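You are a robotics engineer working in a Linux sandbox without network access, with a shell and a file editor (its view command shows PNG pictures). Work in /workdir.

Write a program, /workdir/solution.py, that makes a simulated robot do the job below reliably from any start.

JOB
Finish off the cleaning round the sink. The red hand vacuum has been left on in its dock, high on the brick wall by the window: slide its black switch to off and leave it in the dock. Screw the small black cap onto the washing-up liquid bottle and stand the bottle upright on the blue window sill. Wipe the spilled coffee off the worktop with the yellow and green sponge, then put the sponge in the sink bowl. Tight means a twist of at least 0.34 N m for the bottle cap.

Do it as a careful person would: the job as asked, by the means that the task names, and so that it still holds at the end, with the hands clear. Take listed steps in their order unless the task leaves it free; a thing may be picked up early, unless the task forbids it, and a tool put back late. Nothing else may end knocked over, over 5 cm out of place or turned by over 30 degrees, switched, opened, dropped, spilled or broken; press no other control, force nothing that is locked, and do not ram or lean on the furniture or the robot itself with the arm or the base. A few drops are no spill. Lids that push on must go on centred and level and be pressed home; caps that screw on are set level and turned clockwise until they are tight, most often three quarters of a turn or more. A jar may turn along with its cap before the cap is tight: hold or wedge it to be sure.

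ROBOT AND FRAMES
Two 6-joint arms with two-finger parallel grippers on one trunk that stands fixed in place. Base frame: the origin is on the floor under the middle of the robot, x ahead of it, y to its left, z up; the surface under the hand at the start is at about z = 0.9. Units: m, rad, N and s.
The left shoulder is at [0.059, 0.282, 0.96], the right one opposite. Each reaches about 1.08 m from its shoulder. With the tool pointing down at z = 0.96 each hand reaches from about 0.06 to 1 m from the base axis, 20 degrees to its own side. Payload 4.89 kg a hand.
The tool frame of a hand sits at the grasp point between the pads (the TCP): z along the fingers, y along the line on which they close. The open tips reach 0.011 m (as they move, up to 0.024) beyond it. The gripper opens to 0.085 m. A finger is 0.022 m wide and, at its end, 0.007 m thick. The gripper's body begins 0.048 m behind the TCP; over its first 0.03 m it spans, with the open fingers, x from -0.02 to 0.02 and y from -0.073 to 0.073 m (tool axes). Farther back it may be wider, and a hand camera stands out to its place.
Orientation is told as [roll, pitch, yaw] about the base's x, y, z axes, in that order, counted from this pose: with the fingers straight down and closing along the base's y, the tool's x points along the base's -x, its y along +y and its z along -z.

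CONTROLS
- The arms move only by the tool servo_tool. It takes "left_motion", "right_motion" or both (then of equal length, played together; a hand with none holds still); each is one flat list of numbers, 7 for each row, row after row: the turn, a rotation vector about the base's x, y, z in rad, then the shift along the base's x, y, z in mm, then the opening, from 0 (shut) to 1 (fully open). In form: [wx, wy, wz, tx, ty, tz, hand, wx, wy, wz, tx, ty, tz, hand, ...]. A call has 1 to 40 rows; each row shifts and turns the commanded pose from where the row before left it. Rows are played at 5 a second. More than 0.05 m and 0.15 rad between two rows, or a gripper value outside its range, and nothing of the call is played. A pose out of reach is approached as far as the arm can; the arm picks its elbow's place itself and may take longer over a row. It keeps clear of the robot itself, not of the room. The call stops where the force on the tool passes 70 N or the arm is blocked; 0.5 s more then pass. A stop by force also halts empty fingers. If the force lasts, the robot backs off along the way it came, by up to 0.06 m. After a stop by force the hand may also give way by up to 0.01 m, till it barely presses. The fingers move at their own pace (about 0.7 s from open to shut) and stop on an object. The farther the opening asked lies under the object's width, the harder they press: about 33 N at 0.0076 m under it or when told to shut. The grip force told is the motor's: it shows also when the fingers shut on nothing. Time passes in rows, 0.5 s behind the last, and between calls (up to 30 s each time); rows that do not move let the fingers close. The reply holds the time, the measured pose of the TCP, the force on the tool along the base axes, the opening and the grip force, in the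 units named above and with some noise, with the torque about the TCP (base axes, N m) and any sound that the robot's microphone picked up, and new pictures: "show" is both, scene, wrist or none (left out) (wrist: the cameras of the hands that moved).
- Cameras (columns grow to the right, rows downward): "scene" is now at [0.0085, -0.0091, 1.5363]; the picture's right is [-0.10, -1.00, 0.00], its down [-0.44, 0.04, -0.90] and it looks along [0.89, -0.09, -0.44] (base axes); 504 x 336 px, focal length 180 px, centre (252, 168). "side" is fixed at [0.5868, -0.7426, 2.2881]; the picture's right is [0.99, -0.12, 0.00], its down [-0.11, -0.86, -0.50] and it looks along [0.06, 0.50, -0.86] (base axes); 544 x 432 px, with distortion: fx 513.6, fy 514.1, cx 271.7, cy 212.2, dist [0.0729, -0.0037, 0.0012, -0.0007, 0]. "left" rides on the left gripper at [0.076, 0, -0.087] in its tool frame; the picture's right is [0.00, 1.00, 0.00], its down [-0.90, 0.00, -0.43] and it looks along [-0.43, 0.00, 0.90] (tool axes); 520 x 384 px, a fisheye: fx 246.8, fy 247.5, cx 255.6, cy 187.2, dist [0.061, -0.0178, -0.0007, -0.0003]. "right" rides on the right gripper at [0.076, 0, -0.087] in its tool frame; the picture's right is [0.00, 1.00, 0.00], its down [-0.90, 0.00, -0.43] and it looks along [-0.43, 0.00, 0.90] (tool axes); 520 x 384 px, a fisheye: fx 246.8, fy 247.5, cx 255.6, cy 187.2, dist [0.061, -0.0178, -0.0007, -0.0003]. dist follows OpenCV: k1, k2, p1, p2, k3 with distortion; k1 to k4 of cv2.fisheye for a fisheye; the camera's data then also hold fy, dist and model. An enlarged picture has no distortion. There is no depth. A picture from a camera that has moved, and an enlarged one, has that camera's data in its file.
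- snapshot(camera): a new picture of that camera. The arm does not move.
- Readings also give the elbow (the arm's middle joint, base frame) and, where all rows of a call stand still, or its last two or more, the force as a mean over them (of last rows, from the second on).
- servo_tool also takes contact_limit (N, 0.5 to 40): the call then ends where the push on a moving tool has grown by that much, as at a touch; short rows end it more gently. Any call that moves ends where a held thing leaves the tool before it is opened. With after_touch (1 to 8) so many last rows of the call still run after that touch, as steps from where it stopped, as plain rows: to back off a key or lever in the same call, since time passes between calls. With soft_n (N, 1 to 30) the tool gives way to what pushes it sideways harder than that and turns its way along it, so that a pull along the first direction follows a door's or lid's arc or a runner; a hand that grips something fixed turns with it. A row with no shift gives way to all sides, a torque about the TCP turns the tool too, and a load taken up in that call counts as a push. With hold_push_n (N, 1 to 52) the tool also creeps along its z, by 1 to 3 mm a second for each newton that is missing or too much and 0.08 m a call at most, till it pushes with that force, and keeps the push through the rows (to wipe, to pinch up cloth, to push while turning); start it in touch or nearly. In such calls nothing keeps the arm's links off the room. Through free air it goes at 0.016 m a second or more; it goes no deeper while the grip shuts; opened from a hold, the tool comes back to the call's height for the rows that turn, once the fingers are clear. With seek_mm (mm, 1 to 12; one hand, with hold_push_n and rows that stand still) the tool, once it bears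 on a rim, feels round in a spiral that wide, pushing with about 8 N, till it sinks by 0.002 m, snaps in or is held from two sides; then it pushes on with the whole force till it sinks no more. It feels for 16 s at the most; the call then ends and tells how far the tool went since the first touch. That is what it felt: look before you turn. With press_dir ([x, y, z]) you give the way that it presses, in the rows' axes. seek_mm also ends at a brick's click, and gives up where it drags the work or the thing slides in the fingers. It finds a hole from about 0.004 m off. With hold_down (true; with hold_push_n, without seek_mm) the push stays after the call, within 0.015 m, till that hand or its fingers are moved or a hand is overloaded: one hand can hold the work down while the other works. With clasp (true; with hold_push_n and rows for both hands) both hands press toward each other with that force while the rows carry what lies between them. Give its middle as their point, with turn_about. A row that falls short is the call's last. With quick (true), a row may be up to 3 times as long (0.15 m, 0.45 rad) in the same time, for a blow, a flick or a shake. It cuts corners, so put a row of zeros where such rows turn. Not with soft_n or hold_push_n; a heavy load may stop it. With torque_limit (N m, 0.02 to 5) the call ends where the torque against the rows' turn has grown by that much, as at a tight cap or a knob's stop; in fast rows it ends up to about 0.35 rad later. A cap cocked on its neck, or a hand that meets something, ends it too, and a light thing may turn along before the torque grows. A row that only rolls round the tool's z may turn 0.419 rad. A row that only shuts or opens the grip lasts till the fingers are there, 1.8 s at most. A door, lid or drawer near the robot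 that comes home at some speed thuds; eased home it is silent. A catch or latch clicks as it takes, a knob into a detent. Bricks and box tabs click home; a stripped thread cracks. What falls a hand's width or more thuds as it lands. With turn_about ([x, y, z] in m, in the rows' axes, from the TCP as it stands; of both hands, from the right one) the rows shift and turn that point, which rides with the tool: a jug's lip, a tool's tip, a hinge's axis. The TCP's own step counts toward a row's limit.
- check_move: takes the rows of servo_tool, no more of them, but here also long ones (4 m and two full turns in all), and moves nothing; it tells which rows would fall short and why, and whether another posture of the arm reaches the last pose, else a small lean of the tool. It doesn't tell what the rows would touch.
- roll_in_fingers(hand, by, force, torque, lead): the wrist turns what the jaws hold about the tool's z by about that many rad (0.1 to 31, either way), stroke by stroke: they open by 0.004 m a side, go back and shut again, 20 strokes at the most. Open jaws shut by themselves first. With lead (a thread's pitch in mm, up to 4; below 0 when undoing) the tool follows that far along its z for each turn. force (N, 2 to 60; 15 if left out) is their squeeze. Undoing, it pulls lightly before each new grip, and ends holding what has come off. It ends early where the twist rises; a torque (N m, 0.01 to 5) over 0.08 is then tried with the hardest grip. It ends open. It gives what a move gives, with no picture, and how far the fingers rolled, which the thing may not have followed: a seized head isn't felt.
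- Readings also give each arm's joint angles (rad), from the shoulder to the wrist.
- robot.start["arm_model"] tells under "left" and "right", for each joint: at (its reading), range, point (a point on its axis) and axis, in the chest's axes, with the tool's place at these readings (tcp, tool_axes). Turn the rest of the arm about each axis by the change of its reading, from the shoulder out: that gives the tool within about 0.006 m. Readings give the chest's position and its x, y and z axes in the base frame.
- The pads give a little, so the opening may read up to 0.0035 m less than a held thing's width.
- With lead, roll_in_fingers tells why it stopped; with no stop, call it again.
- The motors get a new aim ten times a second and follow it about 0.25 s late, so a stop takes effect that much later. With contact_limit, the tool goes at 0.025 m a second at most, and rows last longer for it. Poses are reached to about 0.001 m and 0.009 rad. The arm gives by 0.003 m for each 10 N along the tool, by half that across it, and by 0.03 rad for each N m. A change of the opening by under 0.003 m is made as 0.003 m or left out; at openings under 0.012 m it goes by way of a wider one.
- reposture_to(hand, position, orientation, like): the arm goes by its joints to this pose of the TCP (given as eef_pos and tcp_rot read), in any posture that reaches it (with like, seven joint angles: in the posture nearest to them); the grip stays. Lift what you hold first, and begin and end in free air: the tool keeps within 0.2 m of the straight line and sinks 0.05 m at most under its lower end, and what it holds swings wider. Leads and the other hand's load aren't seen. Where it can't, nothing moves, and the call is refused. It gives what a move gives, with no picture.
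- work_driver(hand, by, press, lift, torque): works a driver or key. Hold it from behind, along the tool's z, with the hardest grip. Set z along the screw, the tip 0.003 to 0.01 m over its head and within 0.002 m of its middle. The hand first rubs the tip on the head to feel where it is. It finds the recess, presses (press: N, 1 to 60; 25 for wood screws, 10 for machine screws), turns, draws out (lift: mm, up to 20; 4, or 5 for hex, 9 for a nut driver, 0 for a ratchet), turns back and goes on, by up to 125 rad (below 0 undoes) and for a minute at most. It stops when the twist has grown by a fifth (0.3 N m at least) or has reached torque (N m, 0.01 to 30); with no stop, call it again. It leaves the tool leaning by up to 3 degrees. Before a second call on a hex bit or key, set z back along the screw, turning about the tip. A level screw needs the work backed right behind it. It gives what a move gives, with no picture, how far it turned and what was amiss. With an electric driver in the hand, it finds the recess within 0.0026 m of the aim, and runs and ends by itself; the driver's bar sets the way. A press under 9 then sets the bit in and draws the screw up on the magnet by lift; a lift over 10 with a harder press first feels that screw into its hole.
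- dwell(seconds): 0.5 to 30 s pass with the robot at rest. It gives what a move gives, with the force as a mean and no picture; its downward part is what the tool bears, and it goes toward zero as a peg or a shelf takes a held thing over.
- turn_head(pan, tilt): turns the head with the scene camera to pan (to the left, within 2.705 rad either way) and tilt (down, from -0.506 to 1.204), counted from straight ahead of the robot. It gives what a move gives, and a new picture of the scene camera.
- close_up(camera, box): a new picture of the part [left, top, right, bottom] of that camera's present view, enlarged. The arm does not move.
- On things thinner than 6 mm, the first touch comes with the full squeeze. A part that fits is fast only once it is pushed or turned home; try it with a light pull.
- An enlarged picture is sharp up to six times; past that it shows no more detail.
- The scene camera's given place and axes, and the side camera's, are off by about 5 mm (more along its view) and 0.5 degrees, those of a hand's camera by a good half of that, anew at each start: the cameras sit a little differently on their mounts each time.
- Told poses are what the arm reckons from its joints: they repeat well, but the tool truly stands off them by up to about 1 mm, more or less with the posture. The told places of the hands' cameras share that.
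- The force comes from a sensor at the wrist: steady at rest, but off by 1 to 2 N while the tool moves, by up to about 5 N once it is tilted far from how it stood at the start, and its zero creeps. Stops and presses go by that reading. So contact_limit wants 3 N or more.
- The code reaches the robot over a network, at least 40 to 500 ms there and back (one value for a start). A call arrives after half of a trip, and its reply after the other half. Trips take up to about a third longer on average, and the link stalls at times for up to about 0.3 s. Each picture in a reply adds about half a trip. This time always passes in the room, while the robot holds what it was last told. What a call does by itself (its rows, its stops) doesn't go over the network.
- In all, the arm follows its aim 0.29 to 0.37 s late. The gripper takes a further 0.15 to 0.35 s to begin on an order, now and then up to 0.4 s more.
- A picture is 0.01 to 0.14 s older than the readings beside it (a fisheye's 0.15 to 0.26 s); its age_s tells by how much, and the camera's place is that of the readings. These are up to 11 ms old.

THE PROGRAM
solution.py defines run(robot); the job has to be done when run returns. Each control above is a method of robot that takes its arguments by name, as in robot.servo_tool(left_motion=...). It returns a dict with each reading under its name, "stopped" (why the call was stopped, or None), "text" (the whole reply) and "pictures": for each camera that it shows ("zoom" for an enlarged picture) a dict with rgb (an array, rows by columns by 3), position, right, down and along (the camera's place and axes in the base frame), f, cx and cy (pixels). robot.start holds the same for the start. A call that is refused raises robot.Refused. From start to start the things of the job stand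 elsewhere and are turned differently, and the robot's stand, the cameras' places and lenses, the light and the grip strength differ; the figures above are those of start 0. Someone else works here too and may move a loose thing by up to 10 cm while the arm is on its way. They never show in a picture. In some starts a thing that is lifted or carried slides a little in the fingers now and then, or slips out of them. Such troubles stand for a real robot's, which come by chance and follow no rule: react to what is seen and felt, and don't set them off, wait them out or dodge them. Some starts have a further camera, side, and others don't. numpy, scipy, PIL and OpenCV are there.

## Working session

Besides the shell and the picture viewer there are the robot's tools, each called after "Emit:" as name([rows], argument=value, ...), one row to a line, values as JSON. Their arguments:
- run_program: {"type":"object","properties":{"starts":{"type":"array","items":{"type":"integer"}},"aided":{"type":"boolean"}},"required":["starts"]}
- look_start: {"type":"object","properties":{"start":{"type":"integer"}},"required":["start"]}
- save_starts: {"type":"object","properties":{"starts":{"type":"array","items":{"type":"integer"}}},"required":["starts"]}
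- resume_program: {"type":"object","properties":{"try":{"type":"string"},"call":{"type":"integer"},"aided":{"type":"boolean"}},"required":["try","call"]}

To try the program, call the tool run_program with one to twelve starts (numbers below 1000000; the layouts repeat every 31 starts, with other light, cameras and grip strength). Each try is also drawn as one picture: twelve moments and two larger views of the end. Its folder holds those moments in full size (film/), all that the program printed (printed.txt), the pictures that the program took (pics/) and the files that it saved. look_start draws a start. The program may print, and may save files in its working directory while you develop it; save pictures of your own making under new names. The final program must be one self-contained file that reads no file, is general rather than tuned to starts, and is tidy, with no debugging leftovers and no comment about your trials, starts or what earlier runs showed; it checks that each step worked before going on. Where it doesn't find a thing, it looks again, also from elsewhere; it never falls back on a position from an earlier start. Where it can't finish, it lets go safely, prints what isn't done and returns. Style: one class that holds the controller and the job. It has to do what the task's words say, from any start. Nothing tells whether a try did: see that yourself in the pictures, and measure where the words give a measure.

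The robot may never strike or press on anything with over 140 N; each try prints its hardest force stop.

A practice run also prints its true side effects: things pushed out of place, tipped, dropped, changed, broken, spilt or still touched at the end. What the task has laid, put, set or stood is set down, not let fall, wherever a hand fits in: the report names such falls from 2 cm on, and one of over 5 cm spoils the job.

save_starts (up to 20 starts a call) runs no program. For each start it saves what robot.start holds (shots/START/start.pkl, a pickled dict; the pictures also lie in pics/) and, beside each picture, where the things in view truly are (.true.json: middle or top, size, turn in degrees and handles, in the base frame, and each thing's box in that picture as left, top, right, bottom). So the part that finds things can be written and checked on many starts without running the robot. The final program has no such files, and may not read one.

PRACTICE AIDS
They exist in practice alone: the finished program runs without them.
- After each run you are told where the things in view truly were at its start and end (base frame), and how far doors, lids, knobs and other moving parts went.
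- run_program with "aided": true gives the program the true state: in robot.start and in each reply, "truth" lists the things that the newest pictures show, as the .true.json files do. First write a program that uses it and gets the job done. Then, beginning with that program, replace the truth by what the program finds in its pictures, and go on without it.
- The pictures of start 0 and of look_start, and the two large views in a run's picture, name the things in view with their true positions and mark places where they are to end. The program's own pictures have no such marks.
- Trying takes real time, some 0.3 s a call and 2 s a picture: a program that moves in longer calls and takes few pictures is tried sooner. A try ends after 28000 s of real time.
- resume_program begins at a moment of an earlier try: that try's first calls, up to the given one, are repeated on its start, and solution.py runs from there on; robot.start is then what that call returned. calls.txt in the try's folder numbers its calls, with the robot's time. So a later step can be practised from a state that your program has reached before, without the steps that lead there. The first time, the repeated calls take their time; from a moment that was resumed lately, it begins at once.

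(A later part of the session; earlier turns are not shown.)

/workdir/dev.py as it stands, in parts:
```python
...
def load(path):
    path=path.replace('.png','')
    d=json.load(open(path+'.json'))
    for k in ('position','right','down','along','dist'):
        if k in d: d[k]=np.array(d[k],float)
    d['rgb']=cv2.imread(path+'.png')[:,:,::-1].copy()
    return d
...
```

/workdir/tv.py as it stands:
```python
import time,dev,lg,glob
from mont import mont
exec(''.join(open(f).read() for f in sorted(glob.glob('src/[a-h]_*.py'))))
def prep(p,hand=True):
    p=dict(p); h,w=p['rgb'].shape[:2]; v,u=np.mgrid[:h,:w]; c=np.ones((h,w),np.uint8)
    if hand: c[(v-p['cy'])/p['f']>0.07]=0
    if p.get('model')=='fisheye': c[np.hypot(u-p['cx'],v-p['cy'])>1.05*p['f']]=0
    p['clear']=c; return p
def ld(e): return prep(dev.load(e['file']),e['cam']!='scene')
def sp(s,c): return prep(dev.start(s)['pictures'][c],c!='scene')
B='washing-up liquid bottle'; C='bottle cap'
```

```bash
cd /workdir && grep 'hold_bottle\|seat_cap\|twist_cap\|best_place\|cap_bottle l\|free_spot\|find_bottle' runs/016_start16/log.txt | sed -n '9,120p' | cut -c1-170 | sed 's/cap_bottle\///' | awk 'NR<32 || NR%4==0'; echo; grep 'hold_bottle\|seat_cap\|twist_cap\|best_place\|cap_bottle l\|free_spot\|find_bottle' runs/017_start23/log.txt | cut -c1-170 | sed 's/cap_bottle\///' | sed -n '5,50p'
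```

```text
#71 t=117 hold_bottle l [-0.0099, 0.1374, 1.1518] [0.0, 0.0] F [0.0, -0.1, 0.4] T [-0.01, -0.01, -0.02] w 0.0597 g 0.1
#72 t=117     find_bottle [[-0.01, 0.139, 0.897], 50] true ([-0.007, 0.14, 0.985], 42.0, 0) 0.1s
#73 t=122 hold_bottle r [-0.1285, 0.0963, 1.1224] [20.0, 65.0] F [-0.3, 2.2, 0.3] T [-0.19, 0.02, -0.26] w 0.0846 g 0.2
#74 t=124 hold_bottle r [-0.0905, 0.1089, 0.9832] [20.0, 65.0] F [-0.5, 2.5, 0.9] T [-0.24, 0.09, -0.3] w 0.0846 g 0.0
#75 t=124     find_bottle [[-0.01, 0.139, 0.897], 50] true ([-0.007, 0.14, 0.985], 42.0, 0) 0.1s
#76 t=126 hold_bottle r [-0.0155, 0.1375, 0.9828] [20.0, 65.0] F [-0.6, 2.2, 0.4] T [-0.21, 0.02, -0.28] w 0.0846 g 0.1
#77 t=128 hold_bottle/grip r [-0.0157, 0.1375, 0.9829] [20.0, 65.0] F [-0.8, 2.1, 0.5] T [-0.2, 0.04, -0.29] w 0.0491 g 33.9
#80 t=133     best_place [[-0.007, 0.1388, 0.897], 0.6566] true ([-0.007, 0.14, 0.986], 42.0, 0) 0.1s
#84 t=144     best_place [[-0.0098, 0.141, 0.897], 0.5552] true ([-0.007, 0.14, 0.986], 42.0, 0) 0.1s
#94 t=165 cap_bottle l [-0.1048, 0.2883, 1.125] [30.0, -0.0] F [-0.3, 0.9, -0.4] T [-0.14, -0.05, -0.02] w 0.0285 g 34.9
#95 t=171 seat_cap l [-0.0079, 0.1408, 1.1285] [140.0, 0.0] F [-0.4, 1.1, 0.6] T [-0.18, -0.04, -0.01] w 0.0285 g 34.4
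#96 t=172 seat_cap l [-0.0085, 0.14, 1.1083] [140.0, -0.0] F [-0.2, 0.8, 0.8] T [-0.12, -0.04, 0.0] w 0.0285 g 34.8
#97 t=174 seat_cap/force l [-0.0086, 0.14, 1.1084] [140.0, -0.0] F [-0.25, 0.83, 0.6] T [-0.12, -0.03, 0.0] w 0.0285 g 34.7
#97 t=174 seat_cap/force r [-0.0157, 0.1375, 0.9829] [20.0, 65.0] F [-0.74, 2.07, 0.35] T [-0.21, -0.02, -0.32] w 0.0488 g 33.1
#98 t=176 seat_cap/touch_down l [-0.0088, 0.1398, 1.1011] [140.0, -0.0] F [-0.7, 0.7, 1.7] T [-0.14, -0.09, 0.0] w 0.0285 g 34.7 stopped in row 6 (left hand): 
#99 t=179 seat_cap l [-0.0088, 0.1398, 1.101] [140.0, -0.0] F [-0.9, 1.2, 7.3] T [-0.12, -0.09, -0.01] w 0.0285 g 34.7
#100 t=186 seat_cap l [-0.0085, 0.141, 1.0876] [139.0, -0.0] F [0.4, 0.3, 0.4] T [-0.04, 0.02, -0.24] w 0.0285 g 34.1 the left tool went since the first touch:
#101 t=187 seat_cap/force l [-0.0085, 0.141, 1.0876] [139.0, -0.0] F [0.22, 0.65, -0.04] T [-0.09, 0.06, -0.42] w 0.0285 g 35.0
#101 t=187 seat_cap/force r [-0.0159, 0.1379, 0.983] [21.0, 65.0] F [-0.41, 2.11, 0.69] T [-0.26, 0.05, 0.14] w 0.0468 g 33.3
#102 t=188 screw_cap/twist_cap l [-0.0085, 0.1409, 1.0876] [139.0, -0.0] F [-0.2, 0.5, 4.1] T [-0.05, 0.06, -0.42] w 0.0285 g 34.9
#103 t=190 screw_cap/twist_cap l [-0.0074, 0.1414, 1.0877] [123.0, -1.0] F [2.3, 0.2, 3.1] T [-0.01, -0.17, 0.0] w 0.0285 g 34.6
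#104 t=192 screw_cap/twist_cap l [-0.0071, 0.1409, 1.0876] [119.0, -0.0] F [3.6, 0.5, 5.5] T [0.13, -0.27, 0.02] w 0.0285 g 35.1
#105 t=193 screw_cap/twist_cap l [-0.0073, 0.1409, 1.0876] [116.0, -0.0] F [2.5, 1.5, 6.5] T [0.07, -0.26, 0.0] w 0.0285 g 34.8
#106 t=194 screw_cap/twist_cap l [-0.0072, 0.1414, 1.0876] [113.0, -0.0] F [2.7, 0.4, 3.5] T [0.05, -0.27, 0.02] w 0.0285 g 35.3
#107 t=195 screw_cap/twist_cap l [-0.0071, 0.1411, 1.0875] [109.0, -0.0] F [3.0, -0.9, 5.3] T [0.06, -0.21, 0.02] w 0.0285 g 34.2
#108 t=196 screw_cap/twist_cap l [-0.0073, 0.1406, 1.0875] [106.0, -0.0] F [3.6, 0.5, 3.6] T [0.1, -0.26, 0.02] w 0.0285 g 34.5
#109 t=197 screw_cap/twist_cap l [-0.0071, 0.1407, 1.0874] [102.0, -0.0] F [2.9, 0.1, 6.1] T [-0.02, -0.23, 0.01] w 0.0285 g 34.8
#110 t=198 screw_cap/twist_cap l [-0.007, 0.1408, 1.0874] [99.0, -0.0] F [1.8, -0.2, 3.7] T [-0.03, -0.37, 0.0] w 0.0285 g 34.9
#111 t=199 screw_cap/twist_cap l [-0.0071, 0.1404, 1.0873] [95.0, -0.0] F [3.0, 1.0, 5.9] T [0.05, -0.33, 0.02] w 0.0285 g 34.9
#112 t=200 screw_cap/twist_cap l [-0.007, 0.1406, 1.0873] [92.0, -0.0] F [3.0, 0.3, 3.4] T [-0.06, -0.25, 0.02] w 0.0285 g 34.9
#113 t=201 screw_cap/twist_cap l [-0.0069, 0.1407, 1.0872] [88.0, -0.0] F [2.4, -1.1, 5.7] T [0.1, -0.29, 0.02] w 0.0285 g 34.7
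#114 t=202 screw_cap/twist_cap l [-0.0074, 0.1406, 1.0872] [85.0, -0.0] F [3.0, 0.7, 3.8] T [0.03, -0.37, 0.01] w 0.0285 g 34.7
#118 t=207 screw_cap/twist_cap l [-0.0074, 0.1405, 1.0871] [71.0, -0.0] F [3.1, -0.2, 4.0] T [-0.18, -0.21, 0.03] w 0.0285 g 35.2
#122 t=211 screw_cap/twist_cap l [-0.0074, 0.1405, 1.0869] [57.0, -0.0] F [2.8, -0.6, 5.7] T [-0.13, -0.16, 0.02] w 0.0285 g 35.1
#126 t=216 screw_cap/twist_cap l [-0.0073, 0.1401, 1.0868] [44.0, -0.0] F [2.1, 0.3, 3.8] T [-0.21, -0.27, 0.01] w 0.0285 g 34.4
#130 t=220 screw_cap/twist_cap l [-0.0071, 0.1401, 1.0865] [30.0, -0.0] F [1.6, 0.0, 4.6] T [-0.22, -0.31, 0.02] w 0.0285 g 34.7
#134 t=224 screw_cap/twist_cap l [-0.0071, 0.1402, 1.0863] [16.0, -0.0] F [2.0, 0.1, 4.7] T [-0.24, -0.26, 0.01] w 0.0285 g 34.7
#138 t=229 screw_cap/twist_cap l [-0.0074, 0.1401, 1.0862] [3.0, -0.0] F [2.3, 0.3, 4.3] T [-0.14, 0.0, -0.01] w 0.0285 g 34.9
#142 t=233 screw_cap/twist_cap l [-0.0074, 0.1402, 1.0861] [-11.0, -0.0] F [2.8, -0.2, 3.9] T [-0.19, -0.18, 0.01] w 0.0285 g 34.8
#146 t=238 screw_cap/twist_cap l [-0.0081, 0.1405, 1.0858] [-25.0, -0.0] F [2.0, 0.2, 5.7] T [-0.15, 0.03, 0.01] w 0.0285 g 34.9
#150 t=242 screw_cap/twist_cap l [-0.0083, 0.1407, 1.0857] [-39.0, -0.0] F [2.4, 0.2, 6.4] T [-0.17, 0.07, 0.02] w 0.0285 g 34.8
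#154 t=247 screw_cap/twist_cap l [-0.0082, 0.1408, 1.0856] [-52.0, -0.0] F [1.8, -0.5, 6.2] T [-0.07, -0.08, 0.01] w 0.0285 g 35.4
#158 t=251 screw_cap/twist_cap l [-0.0079, 0.1406, 1.0854] [-66.0, -0.0] F [2.1, 0.3, 6.4] T [-0.16, 0.0, -0.04] w 0.0285 g 34.3
#162 t=255 screw_cap/twist_cap l [-0.008, 0.1407, 1.0855] [-80.0, -0.0] F [1.8, 1.0, 3.7] T [-0.24, -0.05, 0.02] w 0.0285 g 35.3
#166 t=260 screw_cap/twist_cap l [-0.0075, 0.1407, 1.0852] [-94.0, -1.0] F [1.5, 0.1, 3.8] T [-0.04, 0.13, 0.02] w 0.0285 g 34.8
#170 t=264 screw_cap/twist_cap l [-0.0079, 0.1409, 1.0851] [-108.0, -1.0] F [2.6, 0.1, 4.2] T [-0.09, 0.11, 0.02] w 0.0285 g 34.7
#174 t=268 screw_cap/twist_cap l [-0.0078, 0.1411, 1.0849] [-121.0, -1.0] F [3.1, -0.6, 6.2] T [0.01, 0.17, 0.11] w 0.0285 g 34.9

#51 t=86 hold_bottle l [-0.0099, 0.1381, 1.151] [-0.0, 0.0] F [-0.4, 0.6, 0.1] T [-0.07, -0.05, -0.02] w 0.0592 g 0.0
#52 t=86     find_bottle [[-0.007, 0.136, 0.897], 0] true ([-0.009, 0.136, 0.985], -1.0, 0) 0.1s
#53 t=92 hold_bottle r [-0.1256, 0.0928, 1.1229] [20.0, 65.0] F [3.2, 1.3, -2.1] T [0.04, -0.06, 0.01] w 0.0851 g 0.1
#54 t=94 hold_bottle r [-0.088, 0.107, 0.9825] [20.0, 65.0] F [3.1, 1.1, -1.6] T [0.04, 0.0, 0.03] w 0.0851 g 0.1
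#55 t=94     find_bottle [[-0.007, 0.136, 0.897], 0] true ([-0.009, 0.136, 0.985], -1.0, 0) 0.1s
#56 t=97 hold_bottle r [-0.0119, 0.1336, 0.9832] [20.0, 65.0] F [2.9, 1.1, -2.2] T [0.06, -0.09, 0.0] w 0.0851 g 0.0
#57 t=99 hold_bottle/grip r [-0.012, 0.1336, 0.9832] [20.0, 65.0] F [3.2, 1.4, -1.6] T [0.0, 0.03, 0.0] w 0.0488 g 29.3
#60 t=104     best_place [[-0.008, 0.141, 0.897], 0.6474] true ([-0.009, 0.136, 0.986], -1.0, 0) 0.1s
#64 t=115     best_place [[-0.0112, 0.1338, 0.897], 0.6347] true ([-0.009, 0.136, 0.986], -1.0, 0) 0.1s
#74 t=138 cap_bottle l [-0.103, 0.2855, 1.1257] [30.0, 0.0] F [0.4, 1.2, -0.1] T [-0.16, 0.09, -0.01] w 0.0285 g 29.3
#75 t=144 seat_cap l [-0.0096, 0.1384, 1.1279] [140.0, -0.0] F [-0.5, 0.9, 0.2] T [-0.12, -0.06, -0.01] w 0.0285 g 30.2
#76 t=145 seat_cap l [-0.0094, 0.1369, 1.1075] [140.0, -0.0] F [-0.5, 0.6, -0.3] T [-0.06, -0.08, -0.01] w 0.0285 g 29.7
#77 t=147 seat_cap/force l [-0.0094, 0.1369, 1.1074] [140.0, -0.0] F [-0.34, 0.61, -0.22] T [-0.07, -0.06, -0.01] w 0.0285 g 29.9
#77 t=147 seat_cap/force r [-0.012, 0.1336, 0.9832] [20.0, 65.0] F [2.96, 1.37, -2.03] T [0.03, -0.09, -0.01] w 0.0485 g 29.5
#78 t=150 seat_cap/touch_down l [-0.0092, 0.1365, 1.0869] [140.0, -0.0] F [0.7, 0.5, 0.3] T [-0.06, 0.04, 0.02] w 0.0285 g 29.9 stopped in row 14 (left hand): 
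#79 t=153 seat_cap l [-0.0088, 0.1365, 1.0869] [140.0, 0.0] F [0.5, 0.8, 8.7] T [0.05, 0.09, -0.03] w 0.0285 g 29.7
#80 t=155 seat_cap/force l [-0.0088, 0.1365, 1.0869] [140.0, 0.0] F [0.61, 0.99, 8.84] T [0.02, 0.13, -0.03] w 0.0285 g 29.4
#80 t=155 seat_cap/force r [-0.012, 0.1336, 0.9833] [20.0, 65.0] F [3.41, 1.52, -2.11] T [0.02, 0.01, 0.02] w 0.0485 g 28.6
#81 t=156 screw_cap/twist_cap l [-0.0092, 0.1368, 1.0869] [140.0, -0.0] F [1.4, 0.8, 6.7] T [-0.05, 0.0, -0.03] w 0.0285 g 30.1
#82 t=158 screw_cap/twist_cap l [-0.009, 0.1364, 1.0867] [123.0, -0.0] F [0.3, 1.0, 4.5] T [-0.13, 0.05, 0.04] w 0.0285 g 30.4
#83 t=159 screw_cap/twist_cap l [-0.0092, 0.1363, 1.0865] [106.0, -0.0] F [0.3, 1.0, 6.2] T [-0.11, 0.05, 0.03] w 0.0285 g 29.7
#84 t=161 screw_cap/twist_cap l [-0.0095, 0.1365, 1.0864] [89.0, -0.0] F [0.6, 0.7, 4.1] T [-0.16, -0.06, 0.03] w 0.0285 g 29.5
#85 t=162 screw_cap/twist_cap l [-0.009, 0.1361, 1.0864] [72.0, 0.0] F [0.9, 0.1, 6.3] T [-0.13, 0.0, 0.03] w 0.0285 g 30.3
#86 t=164 screw_cap/twist_cap l [-0.0095, 0.1364, 1.0863] [54.0, 0.0] F [1.8, 0.1, 3.9] T [-0.1, 0.04, 0.03] w 0.0285 g 29.7
#87 t=166 screw_cap/twist_cap l [-0.0091, 0.1362, 1.086] [37.0, 0.0] F [0.9, 0.3, 4.3] T [-0.16, -0.04, 0.01] w 0.0285 g 29.9
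#88 t=167 screw_cap/twist_cap l [-0.0093, 0.1366, 1.0857] [20.0, 0.0] F [1.6, 0.5, 4.4] T [-0.15, 0.01, 0.02] w 0.0285 g 29.5
#89 t=169 screw_cap/twist_cap l [-0.0091, 0.1365, 1.0855] [3.0, 0.0] F [0.4, 1.3, 4.3] T [-0.13, 0.09, 0.04] w 0.0285 g 29.4
#90 t=170 screw_cap/twist_cap l [-0.0093, 0.1367, 1.0854] [-14.0, 0.0] F [0.7, 0.8, 4.3] T [-0.07, 0.12, 0.03] w 0.0285 g 30.5
#91 t=172 screw_cap/twist_cap l [-0.009, 0.1365, 1.0849] [-31.0, 0.0] F [0.4, 1.2, 3.1] T [-0.12, 0.1, 0.03] w 0.0285 g 30.0
#92 t=173 screw_cap/twist_cap l [-0.0091, 0.1367, 1.0848] [-49.0, 0.0] F [0.7, 1.8, 4.3] T [-0.2, 0.15, 0.03] w 0.0285 g 30.2
#93 t=175 screw_cap/twist_cap l [-0.0089, 0.1366, 1.0846] [-66.0, 0.0] F [0.0, 1.0, 4.0] T [-0.09, 0.06, 0.02] w 0.0285 g 29.9
#94 t=177 screw_cap/twist_cap l [-0.009, 0.1367, 1.0844] [-83.0, 0.0] F [0.1, 0.8, 4.5] T [-0.08, 0.06, 0.01] w 0.0285 g 29.2
#95 t=178 screw_cap/twist_cap l [-0.0091, 0.1367, 1.0843] [-100.0, 0.0] F [0.2, 0.7, 4.4] T [-0.05, 0.04, 0.03] w 0.0285 g 30.3
#96 t=180 screw_cap/twist_cap l [-0.0095, 0.1368, 1.0842] [-117.0, 0.0] F [0.6, 0.4, 4.6] T [-0.06, 0.13, 0.4] w 0.0285 g 29.6
#97 t=181 screw_cap/twist_cap l [-0.0093, 0.1367, 1.0841] [-120.0, 0.0] F [1.0, 0.6, 4.3] T [-0.12, 0.15, 0.49] w 0.0285 g 30.0
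#105 t=204 stand_bottle_on_sill/free_spot_on_sill l [-0.0002, 0.22, 1.2302] [0.0, 30.0] F [0.5, 1.5, -1.2] T [-0.18, -0.02, -0.1] w 0.0851 g 0.0
#108 t=206     find_bottle [[-0.008, 0.135, 0.897], 5] true ([-0.009, 0.136, 0.985], -1.0, 0) 1.0s
#110 t=210     find_bottle [[-0.008, 0.136, 0.897], 0] true ([-0.009, 0.136, 0.985], -1.0, 0) 0.2s
```

```bash
cd /workdir && for s in 018_start7127 016_start21 016_start22 018_start6111; do echo $s; grep 'stand_bottle_on_sill' runs/$s/log.txt | cut -c1-190 | sed 's/stand_bottle_on_sill//' | sed -n '6,30p'; done
```

```text
018_start7127
#111 t=214  l [-0.0186, 0.133, 0.9828] [20.0, 60.0] F [1.9, -1.2, -0.2] T [0.12, 0.06, 0.21] w 0.0853 g 0.1
#113 t=218 /grip l [-0.0187, 0.1329, 0.9829] [20.0, 60.0] F [2.0, -0.8, 0.0] T [0.09, 0.1, 0.19] w 0.0415 g 37.9
#114 t=219 /lift_bottle l [-0.0189, 0.1335, 0.9961] [20.0, 60.0] F [1.9, -1.0, -1.9] T [0.13, 0.12, 0.18] w 0.0415 g 37.6
#115 t=221 /lift_bottle/force l [-0.0189, 0.1334, 0.9961] [20.0, 60.0] F [2.06, -1.09, -1.99] T [0.11, 0.12, 0.14] w 0.0415 g 37.3
#116 t=224 /carry_to_sill l [0.1451, 0.2078, 0.9961] [-0.0, 60.0] F [1.3, -0.6, -2.8] T [0.08, -0.03, 0.08] w 0.0415 g 37.9
#117 t=226 /carry_to_sill l [0.1452, 0.2079, 1.0411] [-0.0, 60.0] F [1.2, -0.7, -2.3] T [0.1, 0.01, 0.08] w 0.0415 g 37.5
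#118 t=234 /carry_to_sill l [0.3337, 0.2077, 1.0414] [0.0, 60.0] F [-2.0, -0.4, -3.6] T [0.09, 0.03, 0.11] w 0.0415 g 38.1
#119 t=236 /touch_down l [0.3339, 0.2081, 1.0404] [0.0, 60.0] F [0.2, -0.6, -3.3] T [0.09, 0.12, 0.11] w 0.0415 g 37.1 stopped in row 3 (left hand): the force on the tool
#120 t=237 /grip l [0.3349, 0.2078, 1.0407] [0.0, 60.0] F [2.0, -1.1, -0.5] T [0.1, 0.04, 0.15] w 0.0853 g 0.1
#121 t=240  l [0.2353, 0.2077, 1.0411] [0.0, 60.0] F [2.1, -1.1, -0.4] T [0.11, 0.05, 0.15] w 0.0853 g 0.0
#122 t=240 OK 
016_start21
#131 t=231  l [-0.017, 0.1409, 0.9835] [20.0, 60.0] F [-2.7, -1.4, 2.9] T [0.03, 0.15, -0.08] w 0.0853 g 0.1
#133 t=235 /grip l [-0.0172, 0.1408, 0.9835] [20.0, 60.0] F [-2.7, -1.4, 3.2] T [0.03, 0.19, -0.06] w 0.0416 g 31.5
#134 t=237 /lift_bottle l [-0.017, 0.1408, 0.996] [20.0, 60.0] F [-1.7, -1.2, 0.7] T [0.02, 0.2, -0.06] w 0.0416 g 31.5
#135 t=238 /lift_bottle/force l [-0.017, 0.1407, 0.9959] [20.0, 60.0] F [-1.58, -1.24, 0.47] T [0.03, 0.18, -0.05] w 0.0416 g 31.3
#136 t=241 /carry_to_sill l [0.145, 0.2089, 0.996] [0.0, 60.0] F [-2.6, -1.6, 0.3] T [0.15, 0.13, 0.09] w 0.0416 g 31.6
#137 t=243 /carry_to_sill l [0.145, 0.207, 1.0412] [0.0, 60.0] F [-2.3, -1.1, 0.0] T [0.12, 0.12, 0.02] w 0.0416 g 31.4
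#138 t=252 /carry_to_sill l [0.3363, 0.2077, 1.0409] [0.0, 60.0] F [-2.5, -1.9, 0.2] T [0.17, 0.13, 0.12] w 0.0416 g 31.4
#139 t=254 /touch_down l [0.336, 0.2073, 1.0317] [0.0, 60.0] F [-1.3, -2.3, 3.6] T [0.17, 0.21, 0.15] w 0.0416 g 32.0 stopped in row 7 (left hand): the force on the tool 
#140 t=256 /grip l [0.336, 0.2073, 1.0316] [0.0, 60.0] F [-2.7, -1.9, 3.0] T [0.16, 0.19, 0.13] w 0.0853 g 0.1
#141 t=258  l [0.2362, 0.2079, 1.0319] [0.0, 60.0] F [-1.8, -1.6, 2.7] T [0.15, 0.22, 0.08] w 0.0853 g 0.0
#142 t=258 OK 
016_start22
#113 t=209  l [-0.0206, 0.1374, 0.983] [20.0, 60.0] F [-1.7, -0.4, -0.3] T [0.08, -0.17, -0.02] w 0.085 g 0.1
#115 t=212 /grip l [-0.0207, 0.1372, 0.9831] [20.0, 60.0] F [-1.0, -0.2, 0.5] T [0.07, -0.06, -0.01] w 0.0417 g 35.6
#116 t=214 /lift_bottle l [-0.0201, 0.1375, 0.9959] [20.0, 60.0] F [-0.7, -0.2, -2.1] T [0.05, -0.06, 0.01] w 0.0417 g 35.3
#117 t=215 /lift_bottle/force l [-0.0202, 0.1374, 0.9958] [20.0, 60.0] F [-0.74, -0.13, -2.34] T [0.07, -0.08, 0.03] w 0.0417 g 36.1
#118 t=218 /carry_to_sill l [0.145, 0.2074, 0.9961] [-0.0, 60.0] F [-0.7, -0.4, -1.5] T [0.03, 0.03, 0.08] w 0.0417 g 36.0
#119 t=220 /carry_to_sill l [0.1448, 0.2081, 1.041] [-0.0, 60.0] F [-0.4, 0.1, -2.5] T [0.0, -0.09, -0.02] w 0.0417 g 35.5
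#120 t=229 /carry_to_sill l [0.3359, 0.2081, 1.0403] [0.0, 60.0] F [-1.1, -0.2, -2.1] T [0.03, -0.08, 0.05] w 0.0417 g 36.1
#121 t=232 /touch_down l [0.3359, 0.2081, 1.0274] [0.0, 60.0] F [-0.6, 0.3, 0.5] T [0.0, -0.05, -0.01] w 0.0417 g 35.4 stopped in row 9 (left hand): the force on the tool
#122 t=233 /grip l [0.3359, 0.2081, 1.0274] [0.0, 60.0] F [-0.5, 0.0, 0.3] T [0.01, -0.05, 0.03] w 0.085 g 0.1
#123 t=235  l [0.2358, 0.2075, 1.027] [0.0, 60.0] F [-0.5, -0.2, 0.3] T [0.03, -0.02, 0.06] w 0.085 g 0.0
#124 t=235 OK 
018_start6111
#114 t=198  l [-0.0141, 0.1347, 0.9834] [20.0, 60.0] F [0.5, -0.2, -2.2] T [0.09, -0.16, 0.08] w 0.0851 g 0.0
#116 t=202 /grip l [-0.0142, 0.1347, 0.9836] [20.0, 60.0] F [0.7, -0.1, -2.0] T [0.07, -0.12, 0.1] w 0.0416 g 43.5
#117 t=204 /lift_bottle l [-0.0138, 0.1347, 0.9962] [20.0, 60.0] F [1.4, 0.3, -4.3] T [0.07, -0.1, 0.07] w 0.0416 g 43.0
#118 t=205 /lift_bottle/force l [-0.0138, 0.1347, 0.9961] [20.0, 60.0] F [1.14, 0.3, -4.52] T [0.09, -0.14, 0.06] w 0.0416 g 42.5
#119 t=208 /carry_to_sill l [0.1458, 0.2084, 0.9963] [0.0, 60.0] F [1.0, 0.7, -4.0] T [-0.05, -0.11, -0.05] w 0.0416 g 42.9
#120 t=209 /carry_to_sill l [0.1441, 0.2074, 1.0411] [-0.0, 60.0] F [1.5, 0.6, -4.9] T [-0.02, -0.17, -0.04] w 0.0416 g 42.9
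#121 t=218 /carry_to_sill l [0.3354, 0.2076, 1.041] [-0.0, 60.0] F [0.6, 0.5, -4.0] T [-0.05, -0.12, -0.04] w 0.0416 g 42.7
#122 t=221 /touch_down l [0.3354, 0.2081, 1.0231] [-0.0, 60.0] F [1.8, 0.2, -1.4] T [-0.01, -0.15, 0.03] w 0.0416 g 42.6 stopped in row 13 (left hand): the force on the t
#123 t=222 /grip l [0.3353, 0.208, 1.0231] [-0.0, 60.0] F [1.6, 0.2, -1.8] T [-0.01, -0.05, 0.02] w 0.0851 g 0.0
#124 t=224  l [0.2357, 0.2077, 1.0225] [-0.0, 60.0] F [1.5, 0.0, -2.4] T [-0.01, -0.13, 0.03] w 0.0851 g 0.1
#125 t=224 OK 
```

```bash
cd /workdir && for s in 1031 2047 3063 4079 5095 6111 7127 8143; do echo -n "$s "; for f in find_sink find_bottle find_cap find_sponge; do grep -m1 $f runs/018_start$s/log.txt | sed 's/.*find_[a-z]* //; s/ true.*//' | tr '\n' ' '; done; echo; done; ls runs/018_start7127 runs/018_start7127/film; grep -n "" runs/018_start7127/calls.txt | sed -n '116,122p' | cut -c1-200
```

```text
1031 [[0.63, 0.052, 0.0], 0.0] [[-0.082, 0.075, 0.897], 90] [[-0.102, 0.286, 0.897], 0.0] [[0.079, -0.484, 0.9], 44.0] 
2047 [[0.634, 0.052, 0.0], 0.0] None None [[0.033, -0.446, 0.9], 52.0] 
3063 [[0.626, 0.052, 0.0], 0.0] [[-0.112, 0.106, 0.897], 130] [[-0.099, 0.286, 0.897], 0.0] [[0.115, -0.44, 0.9], 164.0] 
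4079 [[0.63, 0.048, 0.0], 0.0] [[0.061, 0.143, 0.897], 170] [[-0.103, 0.289, 0.897], 0.0] [[0.011, -0.544, 0.9], 36.0] 
5095 [[0.63, -0.004, 0.0], 0.0] [[-0.042, 0.098, 0.897], 20] [[-0.1, 0.29, 0.897], 0.0] [[0.035, -0.474, 0.9], 4.0] 
6111 [[0.634, 0.0, 0.0], 0.0] [[0.083, 0.268, 0.897], 110] [[-0.1, 0.284, 0.897], 0.0] [[0.007, -0.58, 0.9], 168.0] 
7127 [[0.634, -0.004, 0.0], 0.0] [[-0.173, 0.29, 0.897], 35] [[-0.108, 0.289, 0.897], 0.0] [[0.029, -0.436, 0.9], 40.0] 
8143 [[0.626, 0.044, 0.0], 0.0] [[-0.024, 0.138, 0.897], 75] [[-0.1, 0.293, 0.897], 0.0] [[0.075, -0.424, 0.9], 12.0] 
runs/018_start7127:
calls.txt
film
film.png
log.json
log.txt
pics
printed.txt
solution.py

runs/018_start7127/film:
00_0s.png
01_18s.png
02_45s.png
03_64s.png
04_84s.png
05_103s.png
06_135s.png
07_160s.png
08_190s.png
09_226s.png
10_281s.png
11_317s.png
116:116 220.7 s dwell
117:117 223.8 s servo_tool
118:118 225.7 s servo_tool
119:119 234.2 s servo_tool
120:120 235.6 s servo_tool
121:121 237.3 s servo_tool
122:122 239.6 s servo_tool
```

```bash
cd /workdir && grep -n 'find_bottle\|find_cap\|best_place' runs/018_start2047/log.txt | cut -c1-140; cat rv.py; python3 - <<'E'
import json
for p in json.load(open('/workdir/runs/018_start2047/log.json')): print(p['n'],p['cam'],p['tag'][-30:],end=' | ')
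E
```

```text
34:#31 t=54     find_bottle None true None 0.6s
36:#33 t=57     find_bottle [[0.061, 0.329, 0.897], 105] true None 0.6s
38:#35 t=60     find_cap None true None 1.0s
40:#37 t=63     find_cap [[-0.103, 0.286, 0.897], 0.0] true None 0.8s
42:#39 t=66     find_bottle [[0.062, 0.33, 0.897], 100] true None 0.1s
44:#41 t=69     find_bottle [[0.063, 0.33, 0.897], 110] true None 0.1s
57:#53 t=100     find_bottle [[-0.007, 0.14, 0.897], 20] true None 0.1s
60:#56 t=108     find_bottle [[-0.007, 0.14, 0.897], 20] true None 0.1s
64:#61 t=119     best_place [[-0.0065, 0.1443, 0.897], 0.6611] true None 0.1s
67:#65 t=131     best_place [[-0.0118, 0.1358, 0.897], 0.5662] true None 0.1s
69:#67 t=134     find_cap [[-0.108, 0.285, 0.897], 0.0] true None 0.0s
71:#69 t=137     find_cap [[-0.108, 0.284, 0.897], 0.0] true None 0.0s
115:#110 t=228     find_bottle [[-0.008, 0.138, 0.897], 20] true None 1.1s
117:#112 t=232     find_bottle [[-0.008, 0.138, 0.897], 20] true None 0.1s
"""views of a run, rebuilt in the room frame"""
from tv import *
import json,os
def views(run):
    run=sorted(glob.glob(f'runs/{run}*'))[0] if not os.path.isdir(run) else run
    log=json.load(open(run+'/log.json')); fs=sorted(glob.glob(run+'/pics/*.json')); fs=[f for f in fs if '.true' not in f]; D=[json.load(open(f)) for f in fs]; out=[]; i=0
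    for e in log:
        rng=range(len(fs)) if e['n']==0 else range(i,len(fs))
        for j in rng:
            if np.allclose(D[j]['position'],e['pos'],atol=2e-4) and abs(D[j]['f']-e['f'])<0.2:
                e['file']=fs[j][:-5]; e['run']=run; e['tag']=e['tag'].replace('_attempt/',''); out.append(e)
                if e['n']: i=j+1
                break
    return out
def V(e):
    p=dev.load(e['file']); o,t=np.array(e['origin']),np.array(e['turn'])
    p['position']=(p['position']-o)@t
    for k in ('right','down','along'): p[k]=p[k]@t
    p['clear']=clear_pixels(p,np.array(e['hidden']),e['opening']); return p
def TR(e,name): return (np.array(e['truth'][name]['centre'])-e['origin'])@np.array(e['turn'])
def showv(es,cols=3,sc=0.8,mask=True,out='v/a.png'):
    ims=[]
    for e in es:
        v=V(e); i=v['rgb'][...,::-1].copy()
        if mask: i[v['clear']==0]=(0.6*i[v['clear']==0]+[0,0,70]).astype(np.uint8)
        k=min(520/i.shape[1],384/i.shape[0]); ims.append(cv2.resize(i,None,fx=k,fy=k,interpolation=cv2.INTER_AREA) if k<1 else i)
    cv2.imwrite(out,mont(ims,cols,sc,[f"{e['run'][5:]} #{e['n']} "+e['tag'][-34:] for e in es]))
if __name__=='__main__':
    import sys
    es=views(sys.argv[1]); ns=[int(a) for a in sys.argv[4:]]
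    showv([e for e in es if e['n'] in ns] if ns else es,int(sys.argv[2]),float(sys.argv[3]))
0 scene find_room | 0 left find_room | 0 right find_room | 1 scene uum/spot_switch/look_with_head | 2 scene off_vacuum/spot_switch/enlarge | 5 right h_off_vacuum/sight_switch/look | 7 right h_off_vacuum/sight_switch/look | 24 right h_off_vacuum/sight_switch/look | 31 left ttle/search_bottle/search/look | 33 left ttle/search_bottle/search/look | 35 left cap_bottle/search/look | 37 left cap_bottle/search/look | 39 left tle/shift_bottle/approach/look | 41 left tle/shift_bottle/approach/look | 53 left _bottle/bottle_from_above/look | 56 left _bottle/bottle_from_above/look | 60 left cap_bottle/measure_neck/look | 61 left ap_bottle/measure_neck/enlarge | 64 left cap_bottle/measure_neck/look | 65 left ap_bottle/measure_neck/enlarge | 67 left _bottle/take_cap/approach/look | 69 left _bottle/take_cap/approach/look | 108 left on_sill/free_spot_on_sill/look | 110 left sill/search_bottle/search/look | 112 left on_sill/bottle_from_above/look | 115 left stand_bottle_on_sill/look | 127 left stand_bottle_on_sill/look | 133 right wipe_coffee/search/look | 135 right coffee/take_sponge/search/look | 137 right ffee/take_sponge/approach/look | 139 right ffee/take_sponge/approach/look | 154 right pe_coffee/look_for_coffee/look | 160 right put_sponge_in_bowl/look | 
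```

```bash
cd /workdir && python3 rv.py 018_start2047 2 1.0 31 33 115 127
```

```text
(no output)
```

View /workdir/v/a.png

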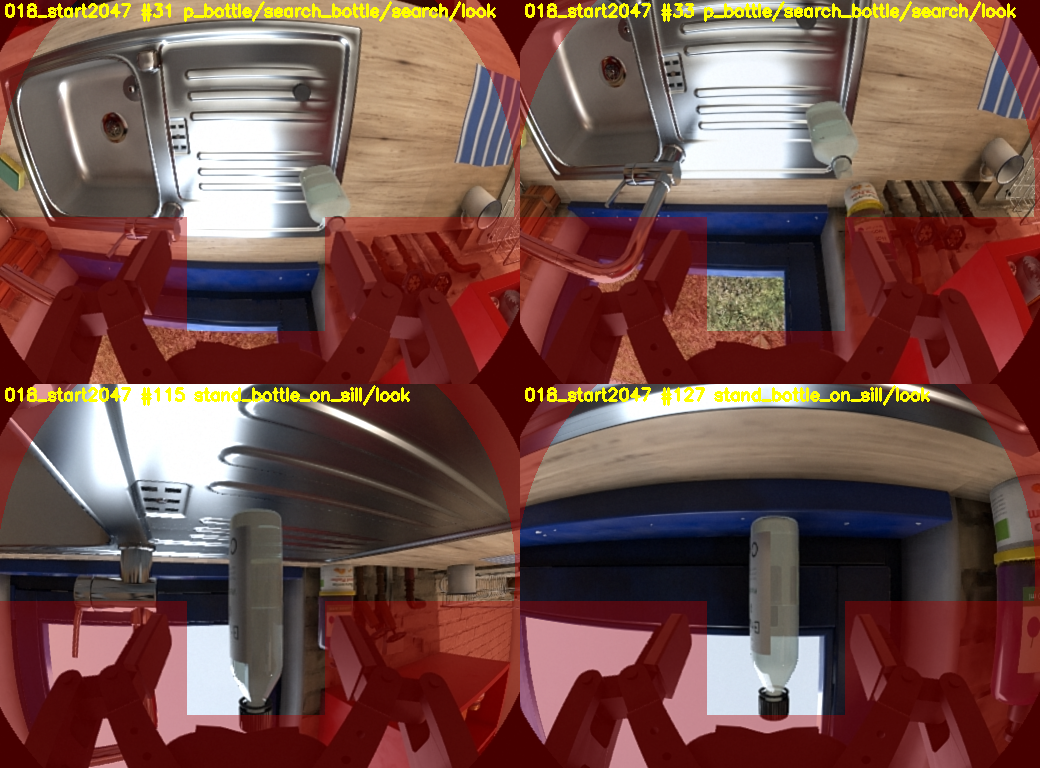

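```bash
cd /workdir && python3 - <<'E'
import json,glob
t=json.load(open(sorted(glob.glob('shots/0/pics/*scene.true.json'))[0]))
t=t if isinstance(t,list) else t.get('things',t)
for x in t:
    if x['name'] in('window sill','bottle cap','sponge','sink bowl','washing-up liquid bottle'): print({k:v for k,v in x.items()})
E
cat dv.py | head -30
```

```text
{'name': 'washing-up liquid bottle', 'centre': [0.631, 0.336, 0.985], 'size': [0.068, 0.042, 0.176], 'yaw': 134.0, 'tilt': 0, 'foot_top_z': [0.897, 1.073], 'box': [144, 206, 167, 245]}
{'name': 'window sill', 'top': [0.974, 0.05, 0.93], 'size': [0.66, 0.06], 'yaw': -90.0, 'box': [162, 181, 289, 199]}
{'name': 'sponge', 'centre': [0.678, -0.433, 0.916], 'corners': [[0.722, -0.464, 0.903], [0.723, -0.404, 0.917], [0.634, -0.402, 0.929], [0.633, -0.462, 0.903]], 'top_z': 0.932, 'box': [313, 209, 334, 227]}
{'name': 'sink bowl', 'top': [0.631, -0.121, 0.74], 'size': [0.27, 0.29], 'yaw': -90.0}
{'name': 'bottle cap', 'centre': [0.53, 0.34, 0.907], 'size': [0.029, 0.029, 0.02], 'yaw': -90.0, 'tilt': 0, 'foot_top_z': [0.897, 0.917], 'box': [143, 254, 153, 264]}
def DEV(me):
    me.find_room()
    for yaw in (10, 45):
        rows=[]; start=me.pose(LEFT)
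        for p in body_grasp(np.array([-0.01,0.138,0.897]),yaw,60):
            rows+= [*rotation_vector(tool(*p[3:])@tool(*start[3:]).T),*(1000*(p-start)[:3]),1.0]; start=p
        r=me.robot.check_move(left_motion=[float(x) for x in rows]); print({k:v for k,v in r.items() if not k.startswith(('left_','right_','chest'))})
    for h,ys in ((LEFT,(0,5,10,15,20,25,30)),(RIGHT,(-10,0,10,20,50))):
      for yaw in ys:
        rows=[]; start=me.pose(h)
        for p in body_grasp(np.array([-0.01,0.138,0.897]),yaw,60):
            rows+= [*rotation_vector(tool(*p[3:])@tool(*start[3:]).T),*(1000*(p-start)[:3]),1.0]; start=p
        r=me.robot.check_move(**{h+'_motion':[float(x) for x in rows]}); print(h,yaw,r['text'][:110].replace('\n',' | '))
```

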